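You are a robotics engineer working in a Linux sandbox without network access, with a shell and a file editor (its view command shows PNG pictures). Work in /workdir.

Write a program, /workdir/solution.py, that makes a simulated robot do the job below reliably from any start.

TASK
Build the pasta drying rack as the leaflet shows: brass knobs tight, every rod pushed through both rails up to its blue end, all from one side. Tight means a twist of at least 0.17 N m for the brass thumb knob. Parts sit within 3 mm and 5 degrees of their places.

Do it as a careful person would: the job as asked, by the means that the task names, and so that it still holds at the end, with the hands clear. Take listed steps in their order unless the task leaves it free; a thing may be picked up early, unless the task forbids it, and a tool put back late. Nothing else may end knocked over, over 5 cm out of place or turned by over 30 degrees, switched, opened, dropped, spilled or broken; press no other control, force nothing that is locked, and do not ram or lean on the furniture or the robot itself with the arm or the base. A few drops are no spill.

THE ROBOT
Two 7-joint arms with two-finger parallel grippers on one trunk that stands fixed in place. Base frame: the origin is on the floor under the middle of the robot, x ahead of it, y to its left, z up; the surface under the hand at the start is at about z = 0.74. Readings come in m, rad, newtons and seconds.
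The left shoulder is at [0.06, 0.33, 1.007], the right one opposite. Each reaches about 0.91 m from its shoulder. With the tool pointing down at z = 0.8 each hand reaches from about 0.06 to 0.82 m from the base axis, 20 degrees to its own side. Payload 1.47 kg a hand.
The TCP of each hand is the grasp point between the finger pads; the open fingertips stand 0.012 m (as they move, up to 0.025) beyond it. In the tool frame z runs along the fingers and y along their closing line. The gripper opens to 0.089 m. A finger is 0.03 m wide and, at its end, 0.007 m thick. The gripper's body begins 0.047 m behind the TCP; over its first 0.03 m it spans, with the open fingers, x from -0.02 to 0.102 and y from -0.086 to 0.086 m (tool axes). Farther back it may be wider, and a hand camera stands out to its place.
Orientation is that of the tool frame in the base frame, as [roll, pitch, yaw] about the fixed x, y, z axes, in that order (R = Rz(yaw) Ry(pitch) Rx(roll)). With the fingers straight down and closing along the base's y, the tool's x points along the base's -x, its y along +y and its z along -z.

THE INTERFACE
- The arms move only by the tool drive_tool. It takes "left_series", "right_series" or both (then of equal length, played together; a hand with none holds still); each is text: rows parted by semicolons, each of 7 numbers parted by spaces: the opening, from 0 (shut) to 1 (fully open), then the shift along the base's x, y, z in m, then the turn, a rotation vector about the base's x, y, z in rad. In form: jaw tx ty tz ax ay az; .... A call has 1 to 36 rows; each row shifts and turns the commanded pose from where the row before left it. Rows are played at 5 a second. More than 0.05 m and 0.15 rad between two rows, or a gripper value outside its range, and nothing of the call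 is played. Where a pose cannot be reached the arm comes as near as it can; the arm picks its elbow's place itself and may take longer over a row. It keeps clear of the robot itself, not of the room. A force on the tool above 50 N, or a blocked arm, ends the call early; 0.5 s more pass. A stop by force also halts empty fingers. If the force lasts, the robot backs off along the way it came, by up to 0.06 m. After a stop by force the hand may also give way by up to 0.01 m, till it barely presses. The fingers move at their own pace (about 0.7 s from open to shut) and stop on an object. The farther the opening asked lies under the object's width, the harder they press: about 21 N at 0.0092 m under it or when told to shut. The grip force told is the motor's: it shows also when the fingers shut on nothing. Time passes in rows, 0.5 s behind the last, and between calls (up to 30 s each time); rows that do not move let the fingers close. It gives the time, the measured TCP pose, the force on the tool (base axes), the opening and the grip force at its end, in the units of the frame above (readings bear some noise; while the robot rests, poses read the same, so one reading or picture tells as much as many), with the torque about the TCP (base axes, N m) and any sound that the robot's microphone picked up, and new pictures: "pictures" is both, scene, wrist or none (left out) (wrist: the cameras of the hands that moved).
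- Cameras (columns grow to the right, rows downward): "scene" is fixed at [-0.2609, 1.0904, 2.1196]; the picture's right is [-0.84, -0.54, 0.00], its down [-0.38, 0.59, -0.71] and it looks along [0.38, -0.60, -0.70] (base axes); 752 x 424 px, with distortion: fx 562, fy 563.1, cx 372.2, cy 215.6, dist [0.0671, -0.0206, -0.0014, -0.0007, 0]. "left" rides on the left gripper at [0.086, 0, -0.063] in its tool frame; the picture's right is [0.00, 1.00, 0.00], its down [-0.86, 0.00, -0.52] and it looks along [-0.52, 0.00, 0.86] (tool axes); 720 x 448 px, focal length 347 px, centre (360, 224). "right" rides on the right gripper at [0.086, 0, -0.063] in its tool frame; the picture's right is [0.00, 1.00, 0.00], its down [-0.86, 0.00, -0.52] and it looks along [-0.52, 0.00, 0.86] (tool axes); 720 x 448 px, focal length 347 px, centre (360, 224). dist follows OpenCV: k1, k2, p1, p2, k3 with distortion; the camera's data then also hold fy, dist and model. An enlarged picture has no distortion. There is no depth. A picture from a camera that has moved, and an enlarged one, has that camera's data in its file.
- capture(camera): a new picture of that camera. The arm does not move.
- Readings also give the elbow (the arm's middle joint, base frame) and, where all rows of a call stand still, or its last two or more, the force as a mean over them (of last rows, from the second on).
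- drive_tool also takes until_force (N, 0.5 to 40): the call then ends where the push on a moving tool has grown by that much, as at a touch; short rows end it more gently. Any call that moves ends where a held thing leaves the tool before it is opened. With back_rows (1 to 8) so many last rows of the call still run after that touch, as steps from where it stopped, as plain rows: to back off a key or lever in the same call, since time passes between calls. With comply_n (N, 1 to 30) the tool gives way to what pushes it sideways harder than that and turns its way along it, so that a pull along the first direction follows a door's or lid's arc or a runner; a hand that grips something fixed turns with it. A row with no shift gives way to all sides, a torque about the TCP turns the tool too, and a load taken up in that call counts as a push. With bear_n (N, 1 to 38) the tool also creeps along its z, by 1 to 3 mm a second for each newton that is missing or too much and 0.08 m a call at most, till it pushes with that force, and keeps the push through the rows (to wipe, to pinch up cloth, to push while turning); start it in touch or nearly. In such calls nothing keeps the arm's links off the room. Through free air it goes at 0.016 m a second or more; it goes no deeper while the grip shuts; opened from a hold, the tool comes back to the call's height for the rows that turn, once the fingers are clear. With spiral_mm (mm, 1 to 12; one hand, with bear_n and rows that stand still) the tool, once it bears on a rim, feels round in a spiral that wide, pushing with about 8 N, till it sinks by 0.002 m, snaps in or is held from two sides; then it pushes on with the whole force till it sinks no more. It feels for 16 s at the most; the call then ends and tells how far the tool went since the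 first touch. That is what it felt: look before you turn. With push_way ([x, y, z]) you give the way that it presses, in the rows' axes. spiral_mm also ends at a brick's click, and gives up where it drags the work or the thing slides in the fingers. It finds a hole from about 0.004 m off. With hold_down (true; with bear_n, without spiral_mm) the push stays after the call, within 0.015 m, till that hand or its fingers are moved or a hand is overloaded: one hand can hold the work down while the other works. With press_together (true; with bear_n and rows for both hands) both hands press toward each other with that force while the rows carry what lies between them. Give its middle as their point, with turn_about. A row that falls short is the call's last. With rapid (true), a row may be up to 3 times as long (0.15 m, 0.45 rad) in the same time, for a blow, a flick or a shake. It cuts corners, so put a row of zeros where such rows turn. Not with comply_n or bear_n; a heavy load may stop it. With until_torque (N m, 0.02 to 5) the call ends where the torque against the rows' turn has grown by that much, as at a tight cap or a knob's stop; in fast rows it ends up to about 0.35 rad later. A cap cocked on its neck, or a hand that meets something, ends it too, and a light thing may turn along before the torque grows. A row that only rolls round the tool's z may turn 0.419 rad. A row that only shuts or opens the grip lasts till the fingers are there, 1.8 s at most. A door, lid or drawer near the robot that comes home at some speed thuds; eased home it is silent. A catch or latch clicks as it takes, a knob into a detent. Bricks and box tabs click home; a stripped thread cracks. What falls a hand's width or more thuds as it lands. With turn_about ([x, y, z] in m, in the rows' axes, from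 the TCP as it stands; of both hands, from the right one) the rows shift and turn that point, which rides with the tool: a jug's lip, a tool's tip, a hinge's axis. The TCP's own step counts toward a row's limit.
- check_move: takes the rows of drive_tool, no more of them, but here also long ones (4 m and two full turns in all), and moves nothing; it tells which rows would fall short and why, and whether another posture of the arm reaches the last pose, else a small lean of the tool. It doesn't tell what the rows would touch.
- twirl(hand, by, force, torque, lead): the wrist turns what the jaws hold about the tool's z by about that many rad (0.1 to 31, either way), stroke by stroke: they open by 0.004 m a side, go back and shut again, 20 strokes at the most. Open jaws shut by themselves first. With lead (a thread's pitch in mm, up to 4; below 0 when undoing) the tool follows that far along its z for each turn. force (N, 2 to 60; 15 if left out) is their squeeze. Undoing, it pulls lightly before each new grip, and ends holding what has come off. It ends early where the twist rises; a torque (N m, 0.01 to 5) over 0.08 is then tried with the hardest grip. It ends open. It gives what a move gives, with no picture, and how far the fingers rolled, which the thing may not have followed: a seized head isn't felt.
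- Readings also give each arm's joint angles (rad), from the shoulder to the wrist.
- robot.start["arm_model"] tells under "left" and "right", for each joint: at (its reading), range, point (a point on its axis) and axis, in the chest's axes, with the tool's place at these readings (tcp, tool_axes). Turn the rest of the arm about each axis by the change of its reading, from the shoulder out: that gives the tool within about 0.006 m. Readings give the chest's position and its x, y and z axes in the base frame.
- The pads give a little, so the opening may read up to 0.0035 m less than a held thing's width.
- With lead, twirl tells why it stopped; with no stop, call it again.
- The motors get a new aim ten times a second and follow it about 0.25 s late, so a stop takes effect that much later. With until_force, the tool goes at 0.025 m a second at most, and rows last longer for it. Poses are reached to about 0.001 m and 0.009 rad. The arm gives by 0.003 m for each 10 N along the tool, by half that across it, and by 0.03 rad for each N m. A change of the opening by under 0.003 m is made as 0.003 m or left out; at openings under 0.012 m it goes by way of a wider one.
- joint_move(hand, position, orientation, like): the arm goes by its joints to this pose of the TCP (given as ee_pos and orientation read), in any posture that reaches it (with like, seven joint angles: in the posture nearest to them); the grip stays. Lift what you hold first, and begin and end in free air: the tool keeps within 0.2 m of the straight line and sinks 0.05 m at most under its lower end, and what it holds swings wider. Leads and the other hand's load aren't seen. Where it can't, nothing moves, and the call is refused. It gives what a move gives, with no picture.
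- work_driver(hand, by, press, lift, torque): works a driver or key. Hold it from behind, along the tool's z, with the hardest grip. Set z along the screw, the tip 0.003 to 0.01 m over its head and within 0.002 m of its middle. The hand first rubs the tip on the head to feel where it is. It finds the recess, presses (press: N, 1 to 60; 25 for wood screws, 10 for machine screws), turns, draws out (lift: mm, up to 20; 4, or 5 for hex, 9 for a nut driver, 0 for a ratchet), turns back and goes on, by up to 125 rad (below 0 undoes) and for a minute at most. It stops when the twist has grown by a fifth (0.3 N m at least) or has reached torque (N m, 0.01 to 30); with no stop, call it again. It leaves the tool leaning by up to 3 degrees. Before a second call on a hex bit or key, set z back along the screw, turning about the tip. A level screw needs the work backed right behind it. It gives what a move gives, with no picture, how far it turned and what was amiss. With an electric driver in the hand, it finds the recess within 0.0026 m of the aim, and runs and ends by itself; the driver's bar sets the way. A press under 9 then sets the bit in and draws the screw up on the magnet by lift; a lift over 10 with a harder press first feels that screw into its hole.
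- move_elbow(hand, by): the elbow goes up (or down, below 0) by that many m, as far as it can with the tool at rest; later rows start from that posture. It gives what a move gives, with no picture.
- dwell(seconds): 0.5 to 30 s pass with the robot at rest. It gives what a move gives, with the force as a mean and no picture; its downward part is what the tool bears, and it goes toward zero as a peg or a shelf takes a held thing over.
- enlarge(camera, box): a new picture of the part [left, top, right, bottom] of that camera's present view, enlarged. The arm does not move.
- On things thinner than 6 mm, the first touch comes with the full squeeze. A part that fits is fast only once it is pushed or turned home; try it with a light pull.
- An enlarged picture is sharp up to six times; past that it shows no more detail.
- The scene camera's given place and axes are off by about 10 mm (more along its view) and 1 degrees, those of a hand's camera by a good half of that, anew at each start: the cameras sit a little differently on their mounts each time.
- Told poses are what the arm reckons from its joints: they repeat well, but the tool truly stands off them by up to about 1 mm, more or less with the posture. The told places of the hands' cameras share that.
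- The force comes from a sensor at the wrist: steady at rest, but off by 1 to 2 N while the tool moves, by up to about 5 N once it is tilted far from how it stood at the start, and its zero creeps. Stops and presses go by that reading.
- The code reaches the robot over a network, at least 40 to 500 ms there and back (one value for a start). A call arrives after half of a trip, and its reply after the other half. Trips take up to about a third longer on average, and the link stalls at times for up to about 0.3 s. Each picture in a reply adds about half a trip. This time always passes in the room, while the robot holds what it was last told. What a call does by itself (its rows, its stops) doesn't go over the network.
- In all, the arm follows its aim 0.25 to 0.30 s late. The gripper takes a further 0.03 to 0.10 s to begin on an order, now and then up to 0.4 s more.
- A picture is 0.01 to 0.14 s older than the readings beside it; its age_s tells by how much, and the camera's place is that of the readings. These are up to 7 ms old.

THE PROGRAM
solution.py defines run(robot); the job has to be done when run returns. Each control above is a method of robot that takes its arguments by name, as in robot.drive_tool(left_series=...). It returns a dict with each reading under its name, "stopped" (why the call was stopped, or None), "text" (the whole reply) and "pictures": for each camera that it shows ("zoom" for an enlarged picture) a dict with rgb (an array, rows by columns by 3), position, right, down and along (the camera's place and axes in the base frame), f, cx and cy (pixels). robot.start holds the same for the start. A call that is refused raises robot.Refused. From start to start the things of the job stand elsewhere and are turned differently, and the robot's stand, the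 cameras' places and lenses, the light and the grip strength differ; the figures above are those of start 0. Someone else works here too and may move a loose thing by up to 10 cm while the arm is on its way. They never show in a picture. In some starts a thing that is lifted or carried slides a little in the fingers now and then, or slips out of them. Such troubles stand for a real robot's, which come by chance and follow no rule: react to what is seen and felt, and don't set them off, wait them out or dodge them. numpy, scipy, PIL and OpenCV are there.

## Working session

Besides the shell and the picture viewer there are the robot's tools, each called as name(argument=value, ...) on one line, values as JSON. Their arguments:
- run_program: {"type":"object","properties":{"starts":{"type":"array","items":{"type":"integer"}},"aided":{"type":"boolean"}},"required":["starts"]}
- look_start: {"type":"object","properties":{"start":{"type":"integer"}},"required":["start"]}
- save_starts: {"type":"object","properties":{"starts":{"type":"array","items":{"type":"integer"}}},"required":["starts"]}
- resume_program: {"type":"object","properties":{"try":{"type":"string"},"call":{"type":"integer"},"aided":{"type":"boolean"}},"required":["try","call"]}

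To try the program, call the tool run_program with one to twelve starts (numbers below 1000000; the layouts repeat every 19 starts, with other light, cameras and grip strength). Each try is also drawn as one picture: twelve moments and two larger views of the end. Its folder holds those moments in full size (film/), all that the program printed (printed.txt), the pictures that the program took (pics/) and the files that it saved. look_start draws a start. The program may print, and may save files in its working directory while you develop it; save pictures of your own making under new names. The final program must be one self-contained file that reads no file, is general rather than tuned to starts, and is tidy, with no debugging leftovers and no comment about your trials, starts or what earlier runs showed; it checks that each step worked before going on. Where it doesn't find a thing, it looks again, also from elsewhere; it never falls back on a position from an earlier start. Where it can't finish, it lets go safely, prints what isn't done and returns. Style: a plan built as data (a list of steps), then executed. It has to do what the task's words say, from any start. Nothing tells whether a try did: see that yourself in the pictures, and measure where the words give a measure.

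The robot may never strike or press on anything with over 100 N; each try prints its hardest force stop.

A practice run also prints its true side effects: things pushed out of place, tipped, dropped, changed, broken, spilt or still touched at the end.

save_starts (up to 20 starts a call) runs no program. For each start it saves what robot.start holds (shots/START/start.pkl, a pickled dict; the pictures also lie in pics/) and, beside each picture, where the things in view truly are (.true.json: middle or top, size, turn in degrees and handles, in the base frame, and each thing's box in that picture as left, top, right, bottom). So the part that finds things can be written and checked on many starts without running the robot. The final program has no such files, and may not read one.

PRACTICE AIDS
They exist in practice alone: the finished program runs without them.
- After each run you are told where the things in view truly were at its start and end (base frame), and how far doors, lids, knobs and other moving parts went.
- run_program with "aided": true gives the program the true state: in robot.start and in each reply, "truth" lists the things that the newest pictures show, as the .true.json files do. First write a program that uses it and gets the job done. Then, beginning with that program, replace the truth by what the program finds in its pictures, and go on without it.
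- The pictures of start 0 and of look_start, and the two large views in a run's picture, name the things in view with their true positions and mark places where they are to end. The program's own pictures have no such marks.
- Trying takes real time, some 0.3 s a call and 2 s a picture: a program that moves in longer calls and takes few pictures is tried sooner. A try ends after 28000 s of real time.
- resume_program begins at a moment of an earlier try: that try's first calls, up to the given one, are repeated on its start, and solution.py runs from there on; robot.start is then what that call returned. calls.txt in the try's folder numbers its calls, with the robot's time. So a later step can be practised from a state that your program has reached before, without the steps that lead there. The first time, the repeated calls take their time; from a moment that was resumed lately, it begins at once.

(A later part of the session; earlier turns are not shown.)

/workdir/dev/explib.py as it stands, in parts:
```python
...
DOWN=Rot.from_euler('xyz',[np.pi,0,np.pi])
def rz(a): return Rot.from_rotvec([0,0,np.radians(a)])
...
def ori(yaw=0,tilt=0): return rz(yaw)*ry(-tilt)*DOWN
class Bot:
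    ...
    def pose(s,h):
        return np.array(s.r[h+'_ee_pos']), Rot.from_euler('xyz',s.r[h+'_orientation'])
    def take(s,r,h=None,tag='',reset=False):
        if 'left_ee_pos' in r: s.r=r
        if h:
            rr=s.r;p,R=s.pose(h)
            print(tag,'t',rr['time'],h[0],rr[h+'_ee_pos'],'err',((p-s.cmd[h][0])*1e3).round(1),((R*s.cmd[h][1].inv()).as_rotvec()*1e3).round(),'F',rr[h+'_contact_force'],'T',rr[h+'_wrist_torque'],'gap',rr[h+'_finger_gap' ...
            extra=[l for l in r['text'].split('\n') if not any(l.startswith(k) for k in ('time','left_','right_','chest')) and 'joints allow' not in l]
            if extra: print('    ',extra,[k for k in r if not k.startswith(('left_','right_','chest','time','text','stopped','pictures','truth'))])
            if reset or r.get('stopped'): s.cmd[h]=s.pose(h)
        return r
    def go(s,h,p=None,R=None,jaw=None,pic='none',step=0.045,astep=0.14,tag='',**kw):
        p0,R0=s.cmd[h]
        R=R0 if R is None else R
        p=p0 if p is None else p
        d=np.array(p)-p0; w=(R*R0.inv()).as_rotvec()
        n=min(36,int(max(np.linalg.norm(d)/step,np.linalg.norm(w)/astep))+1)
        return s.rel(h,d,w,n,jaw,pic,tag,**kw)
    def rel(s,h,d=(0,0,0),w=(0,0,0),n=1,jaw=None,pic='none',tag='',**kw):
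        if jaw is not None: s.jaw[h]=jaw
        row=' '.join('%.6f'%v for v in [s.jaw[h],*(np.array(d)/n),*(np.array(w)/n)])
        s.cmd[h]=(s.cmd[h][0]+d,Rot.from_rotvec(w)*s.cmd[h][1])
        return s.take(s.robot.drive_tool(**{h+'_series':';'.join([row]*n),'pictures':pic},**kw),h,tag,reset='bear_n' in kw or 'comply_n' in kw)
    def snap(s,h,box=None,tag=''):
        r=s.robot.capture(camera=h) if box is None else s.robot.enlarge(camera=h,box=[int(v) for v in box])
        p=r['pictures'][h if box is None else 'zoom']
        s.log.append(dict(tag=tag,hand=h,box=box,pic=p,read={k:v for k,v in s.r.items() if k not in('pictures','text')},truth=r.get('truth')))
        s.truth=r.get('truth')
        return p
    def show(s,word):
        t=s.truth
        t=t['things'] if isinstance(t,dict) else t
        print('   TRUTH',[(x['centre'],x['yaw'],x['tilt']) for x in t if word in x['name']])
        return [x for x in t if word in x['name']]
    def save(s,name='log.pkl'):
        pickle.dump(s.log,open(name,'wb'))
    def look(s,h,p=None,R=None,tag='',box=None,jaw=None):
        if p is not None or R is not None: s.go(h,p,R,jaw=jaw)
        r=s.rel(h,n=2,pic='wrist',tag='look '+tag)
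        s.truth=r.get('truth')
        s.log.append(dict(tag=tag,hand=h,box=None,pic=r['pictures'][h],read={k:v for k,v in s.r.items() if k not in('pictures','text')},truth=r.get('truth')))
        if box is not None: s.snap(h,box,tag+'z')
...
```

```bash
cd /workdir; for d in $(ls -d runs/* | tail -3); do echo $d; ls -l --time-style=full-iso $d | grep -E "solution|printed|film$"; cat $d/printed.txt | cut -c1-260; done
```

```text
runs/005_start0
drwxr-xr-x 2 agent agent    4096 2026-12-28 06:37:10.089330076 +0000 film
-rw-r--r-- 1 agent agent    3301 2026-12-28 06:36:43.282074857 +0000 printed.txt
-rw-r--r-- 1 agent agent    4408 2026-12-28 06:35:38.268308345 +0000 solution.py
 t 2.6 r [0.3502, -0.3997, 1.0497] err [ 0.2  0.3 -0.3] [-1.  0. -0.] F [-0.1, -0.1, -0.1] T [0.02, -0.02, 0.0] gap 0.0889 0.1 stop None
 t 5.6 l [0.5056, -0.0064, 0.8309] err [1.6 0.6 0.9] [ 2.  4. -0.] F [0.1, 0.0, 0.2] T [0.0, 0.02, 0.0] gap 0.0 17.1 stop None
touch t 8.2 l [0.5062, -0.0069, 0.7924] err [ 2.2  0.1 22.4] [ 1.  2. -0.] F [-0.6, 0.5, 1.5] T [-0.01, -0.01, 0.01] gap 0.0 17.2 stop stopped in row 10 (left hand): the force on the tool changed by as much as was asked; the commanded pose now lies on the row'
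     ["stopped in row 10 (left hand): the force on the tool changed by as much as was asked; the commanded pose now lies on the row's line, as far along as the tool got"] ["left joints allow a turn about the tool's z of"]
rest t 9.9 l [0.5049, -0.0067, 0.7925] err [-1.3  0.2  0.1] [-0. -2.  2.] F [0.9, 0.5, 1.7] T [0.03, 0.02, 0.0] gap 0.0 16.9 stop None
bear t 11.5 l [0.5048, -0.007, 0.7925] err [-1.4 -0.1  0.1] [-0. -2.  2.] F [-6.5, 5.0, 15.8] T [0.13, -0.05, 0.06] gap 0.0 16.4 stop None
drag t 13.7 l [0.4824, -0.007, 0.7928] err [7.6 0.  0.3] [ -7. -15.   4.] F [8.3, 2.0, 14.0] T [0.11, 0.04, -0.06] gap 0.0 16.9 stop None
   TRUTH [([0.504, -0.007, 0.754], -104.0, 0)]
bear t 15.4 l [0.4825, -0.007, 0.7927] err [ 0.1  0.  -0.1] [-1.  8. -2.] F [2.1, 6.6, 29.8] T [0.3, 0.42, -0.08] gap 0.0 17.2 stop None
drag t 17.5 l [0.4624, -0.0076, 0.7929] err [ 9.9 -0.6  0.2] [ -8. -24.   7.] F [16.9, 5.8, 30.4] T [0.25, 0.03, -0.15] gap 0.0 16.9 stop None
   TRUTH [([0.504, -0.007, 0.754], -104.0, 0)]
up t 18.4 l [0.4427, -0.0066, 0.7995] err [-19.7   1.  -23.4] [ 15.  31. -11.] F [-0.5, -0.2, -0.1] T [0.03, -0.07, -0.01] gap 0.0 17.4 stop None
 t 19.8 l [0.4434, -0.0064, 0.8002] err [-19.    1.2 -22.7] [ 15.  31. -11.] F [0.0, -0.1, 0.0] T [0.02, -0.01, 0.0] gap 0.0889 0.1 stop None
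touch t 21.5 l [0.4438, -0.0069, 0.7804] err [-18.6   0.7  17.5] [ 15.  31. -11.] F [0.1, 0.3, 0.7] T [-0.01, -0.03, 0.0] gap 0.0889 0.3 stop stopped in row 6 (left hand): the force on the tool changed by as much as was asked; the commanded pose now lies on th
     ["stopped in row 6 (left hand): the force on the tool changed by as much as was asked; the commanded pose now lies on the row's line, as far along as the tool got"] ["left joints allow a turn about the tool's z of"]
bear t 23.1 l [0.4441, -0.0084, 0.7798] err [ 0.3 -1.5 -0.6] [7. 0. 2.] F [-8.9, 5.7, 25.6] T [0.64, -0.24, 0.11] gap 0.0897 1.3 stop None
turn t 25.3 l [0.4507, -0.0061, 0.7783] err [ 6.6  2.3 -1.5] [  0.  -7. -15.] F [1.5, 7.8, 25.0] T [0.5, 0.42, -0.56] gap 0.0913 3.6 stop None
   TRUTH [([0.504, -0.007, 0.754], -104.0, 0)]
drag t 27.5 l [0.4598, -0.0121, 0.7774] err [-10.9  -6.   -0.9] [-7.  6.  9.] F [-12.5, 0.6, 23.1] T [0.34, 0.37, 0.15] gap 0.0915 3.9 stop None
   TRUTH [([0.504, -0.007, 0.754], -104.0, 0)]
up t 28.5 l [0.4628, -0.0065, 0.8168] err [  3.    5.6 -60.6] [0. 0. 2.] F [-0.2, 0.0, -0.3] T [0.0, -0.02, 0.0] gap 0.0889 0.0 stop stopped in row 2 (left hand): the held thing left the tool; the commanded pose is now the measured one
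     ['stopped in row 2 (left hand): the held thing left the tool; the commanded pose is now the measured one'] ["left joints allow a turn about the tool's z of"]
runs/005_start19
drwxr-xr-x 2 agent agent    4096 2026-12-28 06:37:08.749330137 +0000 film
-rw-r--r-- 1 agent agent    3304 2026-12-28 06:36:41.253331371 +0000 printed.txt
-rw-r--r-- 1 agent agent    4408 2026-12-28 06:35:37.539747875 +0000 solution.py
 t 2.0 r [0.3493, -0.4004, 1.0497] err [-0.7 -0.4 -0.3] [ 4. -2.  2.] F [-0.1, 0.3, 0.2] T [-0.02, -0.01, -0.01] gap 0.0889 0.0 stop None
 t 4.5 l [0.5041, -0.0068, 0.8301] err [0.1 0.2 0.1] [ 2. -0. -2.] F [-0.4, 0.1, 0.1] T [-0.02, -0.03, 0.01] gap 0.0 21.9 stop None
touch t 7.1 l [0.505, -0.0072, 0.7928] err [ 1.  -0.2 22.8] [-1.  0. -2.] F [-0.1, 0.2, 0.9] T [0.0, 0.01, -0.01] gap 0.0 22.2 stop stopped in row 10 (left hand): the force on the tool changed by as much as was asked; the commanded pose now lies on the row's l
     ["stopped in row 10 (left hand): the force on the tool changed by as much as was asked; the commanded pose now lies on the row's line, as far along as the tool got"] ["left joints allow a turn about the tool's z of"]
rest t 8.2 l [0.5042, -0.007, 0.7929] err [-0.8  0.2  0.1] [-0. -2.  0.] F [0.0, -0.1, 0.2] T [0.01, 0.01, -0.01] gap 0.0 22.7 stop None
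bear t 9.8 l [0.5046, -0.0076, 0.793] err [-0.4 -0.4  0.2] [0. 2. 0.] F [-5.4, 4.1, 14.4] T [0.13, 0.33, -0.02] gap 0.0 22.1 stop None
drag t 12.1 l [0.4844, -0.0075, 0.7929] err [ 9.8  0.1 -0.1] [-10. -19.  10.] F [9.1, 2.1, 16.2] T [0.12, 0.03, -0.05] gap 0.0 22.4 stop None
   TRUTH [([0.504, -0.007, 0.754], -104.0, 0)]
bear t 14.0 l [0.4844, -0.0075, 0.7928] err [ 0.   0.  -0.1] [-0.  6. -0.] F [3.7, 6.3, 30.2] T [0.27, 0.38, -0.08] gap 0.0 22.1 stop None
drag t 16.3 l [0.4626, -0.0073, 0.7933] err [8.2 0.2 0.5] [ -9. -20.   7.] F [16.9, 4.8, 31.2] T [0.25, 0.03, -0.11] gap 0.0 22.1 stop None
   TRUTH [([0.504, -0.007, 0.754], -104.0, 0)]
up t 17.4 l [0.4429, -0.0066, 0.7991] err [-19.7   0.7 -24.2] [ 20.  31. -14.] F [-0.4, -0.5, 0.5] T [0.06, -0.05, 0.0] gap 0.0 21.8 stop None
 t 19.1 l [0.4428, -0.0067, 0.7989] err [-19.8   0.6 -24.4] [ 18.  33. -14.] F [-0.1, -0.1, 0.2] T [0.01, -0.01, 0.0] gap 0.0889 0.0 stop None
touch t 20.8 l [0.4434, -0.0069, 0.781] err [-19.2   0.4  17.7] [ 20.  33. -14.] F [-0.3, 0.1, 1.0] T [0.05, -0.04, 0.01] gap 0.0889 0.1 stop stopped in row 5 (left hand): the force on the tool changed by as much as was asked; the commanded pose now lies on th
     ["stopped in row 5 (left hand): the force on the tool changed by as much as was asked; the commanded pose now lies on the row's line, as far along as the tool got"] ["left joints allow a turn about the tool's z of"]
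bear t 22.5 l [0.4438, -0.0086, 0.7804] err [ 0.4 -1.7 -0.6] [8. 0. 2.] F [-7.7, 4.5, 23.4] T [0.61, -0.01, 0.03] gap 0.0895 1.1 stop None
turn t 24.7 l [0.4498, -0.0065, 0.7784] err [ 6.   2.1 -2. ] [ -6.  -5. -15.] F [1.3, 6.7, 23.3] T [0.34, 0.37, -0.57] gap 0.0915 5.1 stop None
   TRUTH [([0.504, -0.007, 0.754], -104.0, 0)]
drag t 27.2 l [0.4607, -0.0123, 0.7773] err [-9.1 -5.8 -1.1] [-3.  4. 11.] F [-12.2, 0.8, 23.0] T [0.27, 0.17, 0.11] gap 0.0915 4.2 stop None
   TRUTH [([0.504, -0.007, 0.754], -104.0, 0)]
up t 28.5 l [0.463, -0.0071, 0.8336] err [  2.3   5.2 -43.7] [ 3. -2.  1.] F [-0.2, -0.1, 0.1] T [0.02, -0.01, 0.0] gap 0.0889 0.1 stop stopped in row 3 (left hand): the held thing left the tool; the commanded pose is now the measured one
     ['stopped in row 3 (left hand): the held thing left the tool; the commanded pose is now the measured one'] ["left joints allow a turn about the tool's z of"]
runs/005_start38
drwxr-xr-x 2 agent agent    4096 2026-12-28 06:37:16.393329793 +0000 film
-rw-r--r-- 1 agent agent    3291 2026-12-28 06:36:50.733330946 +0000 printed.txt
-rw-r--r-- 1 agent agent    4408 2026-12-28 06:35:38.049185271 +0000 solution.py
 t 1.9 r [0.3495, -0.4, 1.0501] err [-0.5  0.   0.1] [4. 0. 1.] F [0.1, 0.2, 0.6] T [-0.01, 0.03, 0.0] gap 0.0888 0.1 stop None
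 t 5.1 l [0.5053, -0.0063, 0.8311] err [1.3 0.7 1.1] [ 4. -1.  4.] F [-0.1, -0.2, 0.2] T [0.02, -0.01, 0.0] gap 0.0 23.0 stop None
touch t 8.0 l [0.5062, -0.0064, 0.7922] err [ 2.2  0.6 22.2] [ 4. -1.  2.] F [0.0, 0.0, 0.8] T [-0.03, -0.03, 0.01] gap 0.0 22.8 stop stopped in row 10 (left hand): the force on the tool changed by as much as was asked; the commanded pose now lies on the row's
     ["stopped in row 10 (left hand): the force on the tool changed by as much as was asked; the commanded pose now lies on the row's line, as far along as the tool got"] ["left joints allow a turn about the tool's z of"]
rest t 9.9 l [0.5052, -0.0068, 0.7923] err [-1.  -0.4  0.1] [0. 0. 2.] F [0.4, 0.9, 1.9] T [0.06, 0.03, -0.01] gap 0.0 23.1 stop None
bear t 11.7 l [0.5052, -0.007, 0.7923] err [-1.  -0.6  0.1] [-2.  1. -0.] F [-4.1, 5.4, 15.4] T [0.14, 0.3, -0.06] gap 0.0 22.8 stop None
drag t 14.1 l [0.4835, -0.0074, 0.7924] err [ 8.3 -0.4  0.1] [ -7. -16.  -1.] F [8.6, 2.5, 15.4] T [0.14, -0.01, -0.06] gap 0.0 22.4 stop None
   TRUTH [([0.504, -0.007, 0.754], -104.0, 0)]
bear t 16.2 l [0.4835, -0.0075, 0.7923] err [ 0.  -0.1 -0.1] [ 0.  7. -1.] F [3.5, 5.9, 29.0] T [0.28, 0.35, -0.07] gap 0.0 22.4 stop None
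drag t 18.6 l [0.4615, -0.008, 0.7927] err [ 8.  -0.5  0.4] [ -8. -21.   5.] F [16.6, 4.2, 28.8] T [0.22, 0.01, -0.11] gap 0.0 22.5 stop None
   TRUTH [([0.504, -0.007, 0.754], -104.0, 0)]
up t 20.0 l [0.4431, -0.0068, 0.8001] err [-18.4   1.2 -22.6] [ 15.  32. -10.] F [0.0, -0.3, 0.1] T [0.05, -0.01, 0.01] gap 0.0 21.8 stop None
 t 21.5 l [0.4433, -0.0069, 0.8007] err [-18.2   1.1 -22. ] [ 15.  32. -10.] F [0.3, 0.2, -0.1] T [-0.03, 0.04, 0.0] gap 0.0888 0.1 stop None
touch t 23.5 l [0.4432, -0.007, 0.7802] err [-18.3   1.   17.5] [ 14.  32. -10.] F [-0.1, 0.5, 1.1] T [-0.03, -0.01, 0.0] gap 0.0888 0.5 stop stopped in row 6 (left hand): the force on the tool changed by as much as was asked; the commanded pose now lies on th
     ["stopped in row 6 (left hand): the force on the tool changed by as much as was asked; the commanded pose now lies on the row's line, as far along as the tool got"] ["left joints allow a turn about the tool's z of"]
bear t 25.3 l [0.4438, -0.009, 0.7797] err [ 0.6 -2.  -0.5] [ 8. -2.  4.] F [-8.1, 4.3, 24.0] T [0.52, 0.22, 0.08] gap 0.0896 1.1 stop None
turn t 27.7 l [0.4502, -0.0072, 0.7777] err [ 6.4  1.8 -2. ] [ -6.  -5. -13.] F [1.3, 5.1, 21.9] T [0.4, 0.35, -0.49] gap 0.0915 5.0 stop None
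   TRUTH [([0.504, -0.007, 0.754], -104.0, 0)]
drag t 30.4 l [0.4613, -0.0124, 0.776] err [-8.9 -5.2 -1.7] [-3.  4.  8.] F [-11.4, 0.7, 22.4] T [0.31, 0.22, 0.14] gap 0.0915 3.5 stop None
   TRUTH [([0.504, -0.007, 0.754], -104.0, 0)]
up t 31.9 l [0.463, -0.007, 0.8236] err [  1.7   5.4 -52.4] [0. 0. 2.] F [0.0, -0.1, 0.1] T [0.03, -0.01, 0.0] gap 0.0888 0.0 stop stopped in row 2 (left hand): the held thing left the tool; the commanded pose is now the measured one
     ['stopped in row 2 (left hand): the held thing left the tool; the commanded pose is now the measured one'] ["left joints allow a turn about the tool's z of"]
```

```bash
cd /workdir; cat >> dev/explib.py <<'E'
_out=open('out.txt','w',buffering=1)
def print(*a): _out.write(' '.join(str(x) for x in a)[:330]+'\n')
E
sed -i "s/and 'joints allow' not in l\]/and 'joints allow' not in l and not l.startswith('stopped in')]/; s/,\[k for k in r if not k.startswith(('left_','right_','chest','time','text','stopped','pictures','truth'))\])/,{k:r[k] for k in r if not k.startswith(('left','right','chest','time','text','stopped','pictures','truth'))})/" dev/explib.py
cat > dev/e4.py <<'E'
def run(robot):
    b=Bot(robot)
    b.go('right',[0.35,-0.45,1.05],DOWN)
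    h='left'
    c=np.array([0.5043,-0.0069,0.768]);yaw=-14.03
    for leg,(sx,sy),tilt,off in zip([0.408,0.468,0.528,0.588],[(1,-1),(1,1),(-1,-1),(-1,1)],[25,0,0,0],[0,0,0.002,0]):
        g=np.array([leg,0.395,0.884 if not tilt else 0.878])
        b.go(h,g+[0,0,0.08],ori(0,tilt),jaw=0.5)
        b.go(h,g,step=0.03)
        b.rel(h,jaw=0,tag='grip')
        b.rel(h,[0,0,0.03],n=2)
        b.go(h,g+[0,0,0.2 if sx<0 else 0.17],tag='lift')
        s=c+rz(yaw).apply([sx*.128+off,sy*.085,0])
        seat=s+[0,0,g[2]-0.764]
        b.go(h,seat+[0,0,0.18 if sx<0 else 0.1],ori(yaw,tilt))
        b.go(h,seat+[0,0,0.025])
        b.look(h,tag='hover')
        b.rel(h,[0,0,-0.03],n=10,until_force=6,tag='down')
        print('rest above seat',b.pose(h)[0]-seat)
        b.rel(h,[0,0,-0.03],n=15,until_force=15,tag='down')
        print('rest above seat',b.pose(h)[0]-seat)
        b.rel(h,[0,0,-0.03],n=15,until_force=30,tag='down')
        print('rest above seat',b.pose(h)[0]-seat)
        b.rel(h,[0,0,0.006],n=4,until_force=5,tag='pull')
        print('rest above seat',b.pose(h)[0]-seat)
        b.rel(h,[0,0,-0.02],n=10,until_force=15,tag='down')
        b.rel(h,jaw=0.5,tag='open')
        b.go(h,seat+[0,0,0.09],ori(yaw,tilt))
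        b.look(h,tag='after');b.show('leg');b.show('base')
    b.save()
E
cat dev/explib.py dev/e4.py > solution.py
```

```text
(no output)
```

run_program(starts=[0], aided=true)

```text
start 0: the program ran to its end; ended at 116 s after 65 calls; force stops 0; side effects: none; picture: runs/006_start0/film.png
truly, at the start (base frame, m): pasta rack base middle [0.504, -0.007, 0.754], turned -104.0 degrees; rack leg middle [0.408, 0.395, 0.836], turned -90.0 degrees; rack leg middle [0.468, 0.395, 0.836], turned -90.0 degrees; rack leg middle [0.528, 0.395, 0.836], turned -90.0 degrees; rack leg middle [0.588, 0.395, 0.836], turned -90.0 degrees; rack rail middle [0.487, 0.182, 0.753], turned -87.0 degrees; rack rail middle [0.532, 0.248, 0.753], turned -87.0 degrees; drying rod middle [0.344, -0.287, 0.759], turned 180.0 degrees; drying rod middle [0.386, -0.287, 0.759], turned 180.0 degrees; drying rod middle [0.426, -0.287, 0.759], turned 0.0 degrees; drying rod middle [0.47, -0.287, 0.759], turned 180.0 degrees; drying rod middle [0.51, -0.287, 0.759], turned 0.0 degrees; drying rod middle [0.554, -0.287, 0.759], turned 180.0 degrees; drying rod middle [0.596, -0.287, 0.759], turned 180.0 degrees; brass thumb knob middle [0.416, 0.459, 0.747], turned -19.0 degrees; brass thumb knob middle [0.348, 0.365, 0.747], turned -41.0 degrees
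truly, at the end (base frame, m): pasta rack base middle [0.504, -0.007, 0.754], turned -104.0 degrees; rack leg middle [0.608, -0.121, 0.84], turned -104.0 degrees; rack leg middle [0.649, 0.045, 0.84], turned -104.0 degrees; rack leg middle [0.359, -0.058, 0.84], turned -104.0 degrees; rack leg middle [0.4, 0.107, 0.84], turned -104.0 degrees; rack rail middle [0.487, 0.182, 0.753], turned -87.0 degrees; rack rail middle [0.532, 0.248, 0.753], turned -87.0 degrees; drying rod middle [0.344, -0.287, 0.759], turned 180.0 degrees; drying rod middle [0.386, -0.287, 0.759], turned 180.0 degrees; drying rod middle [0.426, -0.287, 0.759], turned 0.0 degrees; drying rod middle [0.47, -0.287, 0.759], turned 180.0 degrees; drying rod middle [0.51, -0.287, 0.759], turned 0.0 degrees; drying rod middle [0.554, -0.287, 0.759], turned 180.0 degrees; drying rod middle [0.596, -0.287, 0.759], turned 180.0 degrees; brass thumb knob middle [0.416, 0.459, 0.747], turned -19.0 degrees; brass thumb knob middle [0.348, 0.365, 0.747], turned -41.0 degrees
```

```bash
cd /workdir; d=$(ls -d runs/* | tail -1); echo $d; grep -v "^ t " $d/out.txt | sed 's/stopped in row/S/; s/the force on the tool changed.*/FORCE/' | cut -c1-220
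```

```text
runs/006_start0
grip t 6.6 l [0.4071, 0.3946, 0.8777] err [-0.9 -0.4 -0.3] [ 1. -4. -1.] F [0.1, 0.4, -0.1] T [-0.04, 0.04, 0.0] gap 0.0179 20.7 stop None
lift t 9.0 l [0.4072, 0.394, 1.0479] err [-0.8 -1.  -0.1] [ 1. -2. -1.] F [0.4, 0.2, -0.7] T [-0.02, 0.05, 0.01] gap 0.0179 20.8 stop None
look hover t 15.7 l [0.6078, -0.1208, 0.9061] err [-0.1 -0.4 -0.9] [-1.  3. -0.] F [0.3, 0.6, -0.4] T [-0.07, 0.08, -0.01] gap 0.0179 21.1 stop None
down t 18.9 l [0.608, -0.1206, 0.8816] err [ 0.1 -0.2  4.6] [-1.  3. -0.] F [-0.2, 0.5, 0.3] T [-0.06, 0.0, 0.01] gap 0.0179 20.6 stop S 10 (left hand): FORCE
rest above seat [ 0.0001 -0.0002 -0.0004]
down t 21.3 l [0.6108, -0.121, 0.8811] err [ 2.8 -0.4 29.5] [ -5. -13.   1.] F [0.6, 0.5, 0.5] T [-0.09, -0.04, -0.01] gap 0.0179 21.1 stop S 9 (left hand): FORCE
rest above seat [ 0.0029 -0.0006 -0.0009]
down t 24.9 l [0.6143, -0.1222, 0.8669] err [ 3.5 -1.2 15.8] [ -6. -17.  -3.] F [-1.1, 3.4, 16.7] T [0.16, 0.02, -0.03] gap 0.0179 21.4 stop None
rest above seat [ 0.0064 -0.0018 -0.0151]
pull t 26.2 l [0.6143, -0.1221, 0.8669] err [ 3.5 -1.1  9.8] [ -4. -15.  -2.] F [0.8, 1.8, 10.2] T [0.09, -0.1, -0.04] gap 0.0179 20.7 stop None
rest above seat [ 0.0064 -0.0017 -0.0151]
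down t 28.8 l [0.6143, -0.1221, 0.8512] err [ 3.5 -1.1 14.1] [ -7. -17.   1.] F [0.6, 2.9, 14.2] T [0.11, -0.05, -0.01] gap 0.0179 20.4 stop None
open t 30.2 l [0.614, -0.122, 0.8511] err [ 3.2 -1.  14. ] [ -6. -17.  -1.] F [0.2, 0.3, -0.2] T [-0.04, 0.05, 0.0] gap 0.0439 0.0 stop None
look after t 34.0 l [0.6073, -0.1203, 0.9721] err [-0.6  0.1  0.1] [-1. -2. -1.] F [0.2, 0.4, -0.1] T [-0.06, 0.05, -0.01] gap 0.0439 0.1 stop None
   TRUTH [([0.608, -0.121, 0.84], -104.0, 0), ([0.468, 0.395, 0.836], -90.0, 0), ([0.528, 0.395, 0.836], -90.0, 0), ([0.588, 0.395, 0.836], -90.0, 0)]
   TRUTH [([0.504, -0.007, 0.754], -104.0, 0)]
grip t 39.1 l [0.4675, 0.3957, 0.8835] err [-0.5  0.7 -0.5] [-2.  2. -4.] F [-0.1, -0.3, 0.4] T [0.01, -0.02, 0.0] gap 0.0179 21.0 stop None
lift t 41.5 l [0.4674, 0.3952, 1.0528] err [-0.6  0.2 -1.2] [ 1.  2. -4.] F [0.0, -0.5, -0.7] T [0.08, -0.01, 0.0] gap 0.0179 20.7 stop None
look hover t 46.6 l [0.6487, 0.0454, 0.9124] err [-0.4  0.9 -0.6] [ 3. -1. -1.] F [0.0, -0.3, -0.4] T [0.04, 0.0, 0.01] gap 0.0179 21.1 stop None
down t 49.5 l [0.6487, 0.0448, 0.8873] err [-0.4  0.3  4.3] [ 2. -0. -1.] F [-0.1, 0.0, 0.2] T [-0.04, 0.01, 0.0] gap 0.0179 20.8 stop S 10 (left hand): FORCE
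rest above seat [-0.0004  0.0003 -0.0007]
down t 51.5 l [0.6488, 0.0449, 0.8872] err [ 0.1  0.1 29.9] [-4. -6. -1.] F [0.0, -0.3, 0.7] T [0.03, -0.03, 0.0] gap 0.0179 21.5 stop S 7 (left hand): FORCE
rest above seat [-0.0003  0.0004 -0.0008]
down t 55.0 l [0.6499, 0.0447, 0.8832] err [ 1.1 -0.2 26. ] [-4. -1.  4.] F [1.0, -1.2, 0.4] T [-0.18, -0.15, -0.02] gap 0.0179 20.7 stop S 15 (left hand): FORCE
rest above seat [ 0.0008  0.0002 -0.0048]
pull t 56.4 l [0.6493, 0.0449, 0.8877] err [-0.6  0.2 -1.5] [ 3. -4.  0.] F [2.3, -1.6, -1.7] T [-0.16, -0.29, -0.03] gap 0.0179 20.9 stop None
rest above seat [ 0.0002  0.0004 -0.0003]
down t 58.8 l [0.6497, 0.045, 0.8833] err [-0.2  0.3 14.1] [2. 1. 0.] F [0.9, -0.9, 0.4] T [-0.11, -0.17, -0.02] gap 0.0179 20.9 stop S 10 (left hand): FORCE
open t 59.8 l [0.6484, 0.0453, 0.8833] err [-1.3  0.3  0. ] [ 2. 10. -0.] F [-0.2, -0.2, 0.8] T [0.03, -0.03, -0.01] gap 0.0439 0.1 stop None
look after t 62.0 l [0.647, 0.045, 0.9775] err [-2.1  0.5 -0.5] [5. 6. 0.] F [0.0, -0.1, -0.2] T [0.02, -0.01, 0.0] gap 0.0439 0.1 stop None
   TRUTH [([0.608, -0.121, 0.84], -104.0, 0), ([0.649, 0.045, 0.84], -104.0, 0), ([0.528, 0.395, 0.836], -90.0, 0), ([0.588, 0.395, 0.836], -90.0, 0)]
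   TRUTH [([0.504, -0.007, 0.754], -104.0, 0)]
grip t 66.8 l [0.5258, 0.3946, 0.8831] err [-2.2 -0.4 -0.9] [ 1.  5. -2.] F [-0.2, -0.2, 0.0] T [0.0, -0.03, 0.0] gap 0.0179 20.8 stop None
lift t 69.9 l [0.5263, 0.396, 1.082] err [-1.7  1.  -2. ] [ 1.  5. -2.] F [-0.2, -0.1, -0.6] T [0.01, -0.04, 0.0] gap 0.0179 20.5 stop None
look hover t 75.8 l [0.3603, -0.0594, 0.9118] err [-1.2 -0.6 -1.2] [ 1.  7. -3.] F [-0.2, -0.2, -0.6] T [0.03, -0.04, -0.01] gap 0.0179 20.8 stop None
down t 77.4 l [0.3605, -0.0595, 0.9049] err [-1.  -0.7 21.9] [ 1.  7. -3.] F [-0.3, -0.2, -0.5] T [0.02, -0.04, -0.01] gap 0.0179 20.7 stop S 5 (left hand): FORCE
rest above seat [-0.001  -0.0007  0.0169]
down t 80.8 l [0.3609, -0.0601, 0.8871] err [ 0.4 -0.6 12.2] [ 1. -3. -0.] F [0.8, 0.4, 0.1] T [0.07, -0.1, 0.0] gap 0.0179 20.8 stop S 14 (left hand): FORCE
rest above seat [-0.0006 -0.0013 -0.0009]
down t 83.4 l [0.3614, -0.0607, 0.8834] err [ 0.5 -0.6 26.3] [ 2. -9.  2.] F [1.2, 0.4, 1.3] T [0.1, -0.28, 0.01] gap 0.0179 20.8 stop S 11 (left hand): FORCE
rest above seat [-0.0001 -0.0019 -0.0046]
pull t 84.8 l [0.3611, -0.0593, 0.8887] err [-0.3  1.4 -0.7] [-5.  1.  1.] F [2.6, -1.3, -1.9] T [-0.12, -0.4, -0.01] gap 0.0179 21.8 stop None
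rest above seat [-0.0004 -0.0005  0.0007]
down t 87.0 l [0.3612, -0.0599, 0.8834] err [-0.2  0.8 14. ] [-1.  2. -0.] F [1.8, -0.2, 0.1] T [0.0, -0.33, 0.0] gap 0.0179 20.9 stop S 8 (left hand): FORCE
open t 88.0 l [0.36, -0.059, 0.8837] err [-1.2  0.9  0.3] [ 2.  9. -2.] F [0.0, -0.2, 0.3] T [0.05, -0.01, 0.0] gap 0.0439 0.2 stop None
look after t 90.1 l [0.3603, -0.0585, 0.9782] err [-1.2  0.3  0.2] [ 5.  6. -2.] F [-0.1, -0.2, -0.4] T [0.03, -0.02, -0.01] gap 0.0439 0.2 stop None
   TRUTH [([0.608, -0.121, 0.84], -104.0, 0), ([0.649, 0.045, 0.84], -104.0, 0), ([0.359, -0.058, 0.84], -104.0, 0), ([0.588, 0.395, 0.836], -90.0, 0)]
   TRUTH [([0.504, -0.007, 0.754], -104.0, 0)]
grip t 95.5 l [0.5871, 0.3955, 0.8837] err [-0.9  0.5 -0.3] [ 2. 10. -6.] F [-0.3, -0.1, 0.1] T [0.05, -0.04, -0.01] gap 0.0179 21.1 stop None
lift t 97.9 l [0.5872, 0.3956, 1.0836] err [-0.8  0.6 -0.4] [-1. 12. -6.] F [0.0, 0.0, -0.9] T [0.01, -0.01, -0.01] gap 0.0179 20.3 stop None
look hover t 102.4 l [0.4, 0.1069, 0.9126] err [-0.7  0.3 -0.4] [ 2. 13. -1.] F [-0.1, 0.1, -0.5] T [-0.01, -0.01, -0.01] gap 0.0179 21.4 stop None
down t 105.1 l [0.4005, 0.1065, 0.8875] err [-0.2 -0.1  4.5] [ 1. 11. -1.] F [-0.2, 0.3, 0.3] T [0.01, -0.06, 0.0] gap 0.0179 21.3 stop S 10 (left hand): FORCE
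rest above seat [-0.0002 -0.0001 -0.0005]
down t 106.6 l [0.4015, 0.106, 0.8873] err [ 1.  -0.5 29.8] [ 1. -6.  1.] F [1.8, 0.4, -0.3] T [0.06, -0.17, 0.01] gap 0.0179 20.8 stop S 5 (left hand): FORCE
rest above seat [ 0.0008 -0.0006 -0.0007]
down t 109.2 l [0.4028, 0.1045, 0.8833] err [ 1.3 -1.5 26. ] [ 3.  1. -1.] F [0.6, 0.1, 1.3] T [0.02, -0.08, 0.0] gap 0.0179 21.2 stop S 10 (left hand): FORCE
rest above seat [ 0.0021 -0.0021 -0.0047]
pull t 110.6 l [0.4028, 0.1045, 0.8896] err [0.  0.  0.3] [-2.  0.  1.] F [0.4, 0.0, -0.6] T [0.01, -0.04, -0.01] gap 0.0179 20.5 stop None
rest above seat [ 0.0021 -0.0021  0.0016]
down t 112.5 l [0.4031, 0.1043, 0.8834] err [ 0.3 -0.2 14.1] [1. 3. 1.] F [-0.8, 0.8, 0.8] T [0.12, 0.05, 0.0] gap 0.0179 20.9 stop S 7 (left hand): FORCE
open t 113.5 l [0.4031, 0.1042, 0.8834] err [ 0.  -0.1  0. ] [0. 0. 0.] F [-0.1, -0.2, 0.1] T [0.02, -0.02, -0.01] gap 0.0439 0.0 stop None
look after t 115.8 l [0.4004, 0.1062, 0.9785] err [-0.3 -0.4  0.5] [-3.  1.  0.] F [0.1, -0.2, -0.2] T [0.04, 0.01, -0.01] gap 0.0439 0.0 stop None
   TRUTH [([0.608, -0.121, 0.84], -104.0, 0), ([0.649, 0.045, 0.84], -104.0, 0), ([0.359, -0.058, 0.84], -104.0, 0), ([0.4, 0.107, 0.84], -104.0, 0)]
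   TRUTH [([0.504, -0.007, 0.754], -104.0, 0)]
```

```bash
cd /workdir; cat > dev/e5.py <<'E'
def run(robot):
    b=Bot(robot)
    h='left'
    c=np.array([0.5043,-0.0069,0.768]);yaw=-14.03
    b.go(h,[0.42,0.2,1.0],ori(0))
    for (x,y,a),sy in zip([(0.4864,0.1826,3.15),(0.532,0.248,3)],[-1,1]):
        g=np.array([x,y,0.768])
        b.go(h,[x,y+0.03,1.0],ori(a+180),jaw=0.42)
        b.go(h,[x,y,0.86],ori(a+180))
        b.go(h,g,step=0.03)
        b.rel(h,jaw=0,tag='grip')
        b.look(h,tag='railgrip')
        b.go(h,g+[0,0.05,0.22],tag='lift')
        seat=c+rz(yaw).apply([0,sy*.085,0.921-0.768])
        b.go(h,seat+[0,0,0.06],ori(yaw+180))
        b.go(h,seat+[0,0,0.042])
        b.look(h,tag='hover')
        b.rel(h,[0,0,-0.047],n=10,until_force=6,tag='down')
        print('rest above seat',b.pose(h)[0]-seat)
        b.rel(h,jaw=0.42,tag='open')
        b.go(h,seat+[0,0,0.09])
        b.look(h,tag='after');b.show('rail');b.show('leg')
        b.go(h,[0.5,0.25,1.02])
    g=np.array([0.348,0.365,0.767])
    b.go(h,g+[0,0,0.25],ori(90),jaw=0.5)
    b.go(h,g+[-0.03,0,0.25],ori(0))
    b.go(h,g+[0,0,0.05],ori(0))
    b.go(h,g,step=0.02)
    b.rel(h,jaw=0,tag='grip')
    b.look(h,tag='knobgrip')
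    b.go(h,g+[-0.02,0,0.22],tag='lift')
    seat=c+rz(yaw).apply([-.128,.085,0.767+0.179-0.768])
    b.go(h,seat+[0,0,0.04],ori(0))
    b.go(h,seat+[0,0,0.018])
    b.look(h,tag='hover',box=[260,200,460,400])
    b.rel(h,[0,0,-0.02],n=10,until_force=4,tag='down')
    print('rest above seat',b.pose(h)[0]-seat)
    b.look(h,tag='on',box=[260,200,460,400])
    b.save()
E
cat dev/explib.py dev/e5.py > solution.py; cat > show.sh <<'E'
#!/bin/bash
d=${1:-$(ls -d runs/* | tail -1)}; echo $d; grep -v "^ t " $d/out.txt | sed 's/stopped in row/S/; s/the force on the tool changed.*/FORCE/' | cut -c1-${2:-260}
E
chmod +x show.sh
```

```text
(no output)
```

resume_program(try="006_start0", call=65, aided=true)

```text
start 0: the program ran to its end; ended at 167 s after 43 calls; force stops 0; side effects: none; picture: runs/007_start0/film.png
truly, at the start (base frame, m): pasta rack base middle [0.504, -0.007, 0.754], turned -104.0 degrees; rack leg middle [0.408, 0.395, 0.836], turned -90.0 degrees; rack leg middle [0.468, 0.395, 0.836], turned -90.0 degrees; rack leg middle [0.528, 0.395, 0.836], turned -90.0 degrees; rack leg middle [0.588, 0.395, 0.836], turned -90.0 degrees; rack rail middle [0.487, 0.182, 0.753], turned -87.0 degrees; rack rail middle [0.532, 0.248, 0.753], turned -87.0 degrees; drying rod middle [0.344, -0.287, 0.759], turned 180.0 degrees; drying rod middle [0.386, -0.287, 0.759], turned 180.0 degrees; drying rod middle [0.426, -0.287, 0.759], turned 0.0 degrees; drying rod middle [0.47, -0.287, 0.759], turned 180.0 degrees; drying rod middle [0.51, -0.287, 0.759], turned 0.0 degrees; drying rod middle [0.554, -0.287, 0.759], turned 180.0 degrees; drying rod middle [0.596, -0.287, 0.759], turned 180.0 degrees; brass thumb knob middle [0.416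, 0.459, 0.747], turned -19.0 degrees; brass thumb knob middle [0.348, 0.365, 0.747], turned -41.0 degrees
truly, at the end (base frame, m): pasta rack base middle [0.504, -0.007, 0.754], turned -104.0 degrees; rack leg middle [0.608, -0.121, 0.84], turned -104.0 degrees; rack leg middle [0.649, 0.045, 0.84], turned -104.0 degrees; rack leg middle [0.359, -0.058, 0.84], turned -104.0 degrees; rack leg middle [0.4, 0.107, 0.84], turned -104.0 degrees; rack rail middle [0.487, 0.182, 0.753], turned -87.0 degrees; rack rail middle [0.532, 0.248, 0.753], turned -87.0 degrees; drying rod middle [0.344, -0.287, 0.759], turned 180.0 degrees; drying rod middle [0.386, -0.287, 0.759], turned 180.0 degrees; drying rod middle [0.426, -0.287, 0.759], turned 0.0 degrees; drying rod middle [0.47, -0.287, 0.759], turned 180.0 degrees; drying rod middle [0.51, -0.287, 0.759], turned 0.0 degrees; drying rod middle [0.554, -0.287, 0.759], turned 180.0 degrees; drying rod middle [0.596, -0.287, 0.759], turned 180.0 degrees; brass thumb knob middle [0.416, 0.459, 0.747], turned -19.0 degrees; brass thumb knob middle [0.348, 0.365, 0.747], turned -41.0 degrees
```

```bash
cd /workdir; ./show.sh; d=$(ls -d runs/* | tail -1); ls $d/pics/*.png; tail -3 $d/calls.txt
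```

```text
runs/007_start0
     ['left hand out of reach, approached as far as the arm can: row 11 (row 11: joint 7 at its end (1 is at the shoulder); short by 0.003 m and 0.14 rad)'] {}
     ["left hand out of reach, approached as far as the arm can: row 1 (row 1: the arm would meet the robot's body; short by 0.028 m and 0.0 rad)"] {}
     ['left hand out of reach, approached as far as the arm can: row 1 (row 1: joint 7 at its end (1 is at the shoulder); short by 0.011 m and 0.017 rad)'] {}
grip t 122.7 l [0.4469, 0.2037, 0.9791] err [-39.5  21.1 211.1] [  10.    5. 1771.] F [0.0, -0.1, -0.2] T [0.01, 0.0, -0.01] gap 0.0 16.7 stop None
look railgrip t 123.7 l [0.4469, 0.2037, 0.9791] err [-39.5  21.1 211.1] [  10.    5. 1771.] F [0.0, -0.2, -0.1] T [0.03, 0.0, -0.01] gap 0.0 16.7 stop None
lift t 125.3 l [0.4466, 0.2386, 1.1342] err [-39.8   6.  146.2] [  10.    8. 1771.] F [0.2, -0.2, -0.2] T [0.03, 0.03, -0.01] gap 0.0 17.3 stop None
     ["left hand out of reach, approached as far as the arm can: row 5 (row 5: the arm would meet the robot's body; short by 0.03 m and 0.0 rad)"] {}
     ["left hand out of reach, approached as far as the arm can: row 3 (row 3: the arm would meet the robot's body; short by 0.02 m and 0.017 rad)"] {}
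look hover t 128.4 l [0.4451, 0.1383, 1.1135] err [-38.6 227.7 150.5] [  14.    5. 1978.] F [0.2, -0.2, 0.2] T [0.02, 0.02, -0.01] gap 0.0 16.3 stop None
down t 131.0 l [0.4455, 0.1388, 1.0662] err [-38.2 228.2 150.2] [  14.    5. 1978.] F [-0.1, -0.4, 0.0] T [0.06, -0.02, -0.01] gap 0.0 16.9 stop None
rest above seat [-0.0382  0.2282  0.1452]
open t 132.2 l [0.4455, 0.1388, 1.0662] err [-38.2 228.2 150.2] [  14.    5. 1978.] F [0.0, -0.5, 0.0] T [0.08, -0.01, -0.01] gap 0.0369 0.2 stop None
     ["left hand out of reach, approached as far as the arm can: row 3 (row 3: the arm would meet the robot's body; short by 0.028 m and 0.0 rad)"] {}
look after t 134.4 l [0.4454, 0.1387, 1.1331] err [-38.3 228.1 122.1] [  13.    4. 1978.] F [0.0, -0.2, -0.1] T [0.04, -0.01, -0.01] gap 0.0369 0.0 stop None
   TRUTH [([0.487, 0.182, 0.753], -87.0, 0), ([0.532, 0.248, 0.753], -87.0, 0)]
   TRUTH [([0.608, -0.121, 0.84], -104.0, 0), ([0.649, 0.045, 0.84], -104.0, 0), ([0.359, -0.058, 0.84], -104.0, 0), ([0.4, 0.107, 0.84], -104.0, 0)]
     ["left hand out of reach, approached as far as the arm can: row 1 (row 1: the arm would meet the robot's body; short by 0.042 m and 0.0 rad)"] {}
grip t 140.3 l [0.4776, 0.1362, 0.8818] err [ -54.4 -111.8  113.8] [   8.    7. 1974.] F [0.0, -0.4, 0.1] T [0.08, -0.01, -0.02] gap 0.0 17.3 stop None
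look railgrip t 141.3 l [0.4776, 0.1362, 0.8818] err [ -54.4 -111.8  113.8] [   8.    7. 1974.] F [0.1, -0.4, 0.1] T [0.06, 0.0, -0.01] gap 0.0 17.1 stop None
lift t 143.1 l [0.4774, 0.1862, 1.1022] err [ -54.6 -111.8  114.2] [   9.    9. 1974.] F [0.3, -0.4, -0.1] T [0.07, 0.04, -0.02] gap 0.0 16.9 stop None
     ['left hand out of reach, approached as far as the arm can: row 4 (row 4: joint 1, 7 at its end (1 is at the shoulder); short by 0.012 m and 0.017 rad)'] {}
look hover t 146.2 l [0.4699, 0.0193, 1.0776] err [-55.  -56.3 114.6] [  12.    6. 2057.] F [0.2, 0.0, 0.0] T [0.0, 0.02, -0.01] gap 0.0 16.9 stop None
down t 148.9 l [0.4702, 0.0194, 1.0304] err [-54.7 -56.2 114.4] [  11.    7. 2057.] F [0.1, -0.1, 0.3] T [0.02, 0.0, -0.01] gap 0.0 17.5 stop None
rest above seat [-0.0547 -0.0562  0.1094]
open t 150.0 l [0.47, 0.0192, 1.0306] err [-54.9 -56.4 114.6] [  11.    7. 2057.] F [0.2, -0.1, 0.0] T [0.02, 0.02, -0.02] gap 0.0369 0.0 stop None
     ['left hand out of reach, approached as far as the arm can: row 3 (row 3: joint 1, 7 at its end (1 is at the shoulder); short by 0.022 m and 0.0 rad)'] {}
look after t 152.2 l [0.4684, 0.0199, 1.1036] err [-56.5 -55.7  92.6] [   6.   12. 2064.] F [0.3, 0.0, -0.1] T [0.0, 0.04, -0.02] gap 0.0369 0.0 stop None
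   TRUTH [([0.487, 0.182, 0.753], -87.0, 0), ([0.532, 0.248, 0.753], -87.0, 0)]
   TRUTH [([0.608, -0.121, 0.84], -104.0, 0), ([0.649, 0.045, 0.84], -104.0, 0), ([0.359, -0.058, 0.84], -104.0, 0), ([0.4, 0.107, 0.84], -104.0, 0)]
     ["left hand out of reach, approached as far as the arm can: row 2 (row 2: the arm would meet the robot's body; short by 0.019 m and 0.14 rad)"] {}
     ["left hand out of reach, approached as far as the arm can: row 1 (row 1: the arm would meet the robot's body; short by 0.003 m and 0.122 rad)"] {}
     ["left hand out of reach, approached as far as the arm can: row 1 (row 1: the arm would meet the robot's body; short by 0.028 m and 0.0 rad)"] {}
     ["left hand out of reach, approached as far as the arm can: row 3 (row 3: the arm would meet the robot's body; short by 0.008 m and 0.0 rad)"] {}
grip t 158.5 l [0.4304, 0.206, 1.0582] err [  82.4 -159.   291.2] [   -9.     8. -1458.] F [0.0, 0.0, 0.0] T [0.01, 0.0, -0.02] gap 0.0 15.8 stop None
look knobgrip t 159.5 l [0.4304, 0.206, 1.0582] err [  82.4 -159.   291.2] [   -9.     8. -1458.] F [0.0, 0.0, 0.0] T [0.0, -0.01, -0.02] gap 0.0 15.8 stop None
lift t 160.7 l [0.4206, 0.2055, 1.1575] err [  92.6 -159.5  170.5] [  -10.     6. -1458.] F [0.1, -0.2, 0.2] T [0.03, 0.0, -0.02] gap 0.0 15.6 stop None
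     ["left hand out of reach, approached as far as the arm can: row 3 (row 3: the arm would meet the robot's body; short by 0.033 m and 0.0 rad)"] {}
     ["left hand out of reach, approached as far as the arm can: row 1 (row 1: the arm would meet the robot's body; short by 0.043 m and 0.0 rad)"] {}
look hover t 163.3 l [0.4212, 0.2047, 1.1357] err [ 20.5  98.1 171.7] [   -9.     8. -1458.] F [0.0, -0.2, -0.1] T [0.04, -0.01, -0.01] gap 0.0 16.2 stop None
down t 166.0 l [0.4216, 0.205, 1.115] err [ 20.9  98.4 171. ] [   -9.     8. -1458.] F [0.0, -0.1, 0.1] T [0.02, 0.01, -0.01] gap 0.0 15.8 stop None
rest above seat [0.0209 0.0984 0.169 ]
look on t 166.9 l [0.4216, 0.2049, 1.1152] err [ 20.9  98.3 171.2] [   -9.     8. -1458.] F [0.0, 0.1, 0.1] T [-0.01, 0.0, -0.01] gap 0.0 16.1 stop None
runs/007_start0/pics/084_left.png
runs/007_start0/pics/091_left.png
runs/007_start0/pics/096_left.png
runs/007_start0/pics/101_left.png
runs/007_start0/pics/107_left.png
runs/007_start0/pics/112_left.png
runs/007_start0/pics/117_left.png
runs/007_start0/pics/125_left.png
runs/007_start0/pics/129_left.png
runs/007_start0/pics/130_zoom.png
runs/007_start0/pics/133_left.png
runs/007_start0/pics/134_zoom.png
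106 166.0 s drive_tool
107 166.9 s drive_tool
108 167.0 s enlarge
```

```bash
cd /workdir; cat >> dev/explib.py <<'E'
def angles(R,h):
    M=(R*DOWN.inv()).as_euler('ZYX',degrees=True)
    yaw=M[0]
    yaw=(yaw+60)%360-60 if h=='left' else (yaw+330)%360-330
    return yaw,-M[1]
def to(s,h,p=None,yaw=None,tilt=None,jaw=None,step=0.048,pic='none',tag='',**kw):
    p0,R0=s.cmd[h];y0,t0=angles(R0,h)
    p=p0 if p is None else np.array(p,float);yaw=y0 if yaw is None else yaw;tilt=t0 if tilt is None else tilt
    if jaw is not None: s.jaw[h]=jaw
    n=min(36,int(max(np.linalg.norm(p-p0)/step,np.radians(np.hypot(yaw-y0,tilt-t0))/0.14))+1)
    rows=[];Rp=R0
    for i in range(1,n+1):
        R=ori(y0+(yaw-y0)*i/n,t0+(tilt-t0)*i/n)
        rows.append(' '.join('%.6f'%v for v in [s.jaw[h],*((p-p0)/n),*(R*Rp.inv()).as_rotvec()]));Rp=R
    s.cmd[h]=(p,Rp)
    r=s.take(s.robot.drive_tool(**{h+'_series':';'.join(rows),'pictures':pic},**kw),h,tag)
    if 'out of reach' in r['text']: print(s.r[h+'_joint angles']); s.save(); raise SystemExit
    return r
Bot.to=to
E
cat > dev/e5.py <<'E'
def run(robot):
  b=Bot(robot)
  try:
    h='left'
    c=np.array([0.5043,-0.0069,0.768]);yaw=-14.03
    for (x,y,a),sy in zip([(0.4864,0.1826,3.15),(0.532,0.248,3)],[-1,1]):
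        g=np.array([x,y,0.768])
        b.to(h,[x,y+0.02,1.0],a,0,jaw=0.42)
        b.to(h,[x,y+0.02,0.86])
        b.to(h,[x,y,0.82])
        b.to(h,g,step=0.03)
        b.rel(h,jaw=0,tag='grip')
        b.look(h,tag='railgrip')
        b.to(h,g+[0,0.03,0.22],tag='lift')
        seat=c+rz(yaw).apply([0,sy*.085,0.921-0.768])
        b.to(h,seat+[0,0,0.06],yaw)
        b.to(h,seat+[0,0,0.042])
        b.look(h,tag='hover')
        b.rel(h,[0,0,-0.047],n=10,until_force=6,tag='down')
        print('rest above seat',b.pose(h)[0]-seat)
        b.rel(h,jaw=0.42,tag='open')
        b.to(h,seat+[0,0,0.09],yaw,0)
        b.look(h,tag='after');b.show('rail');b.show('leg')
    g=np.array([0.348,0.365,0.767])
    b.to(h,g+[-0.03,-0.03,0.25],0,jaw=0.5)
    b.to(h,g+[0,0,0.05])
    b.to(h,g,step=0.02)
    b.rel(h,jaw=0,tag='grip')
    b.look(h,tag='knobgrip')
    b.to(h,g+[-0.02,0,0.22],tag='lift')
    seat=c+rz(yaw).apply([-.128,.085,0.767+0.179-0.768])
    b.to(h,seat+[0,0,0.04],60)
    b.to(h,seat+[0,0,0.018])
    b.look(h,tag='hover',box=[260,200,460,400])
    b.rel(h,[0,0,-0.02],n=10,until_force=4,tag='down')
    print('rest above seat',b.pose(h)[0]-seat)
    b.look(h,tag='on',box=[260,200,460,400])
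    b.take(robot.twirl(hand=h,by=12.6,force=20,torque=0.25,lead=1.0),h,'twirl')
    print('rest above seat',b.pose(h)[0]-seat,b.r[h+'_joint angles'])
    b.snap(h,[260,200,460,400]);b.show('knob')
  except SystemExit: pass
  b.save()
E
cat dev/explib.py dev/e5.py > solution.py
```

```text
(no output)
```

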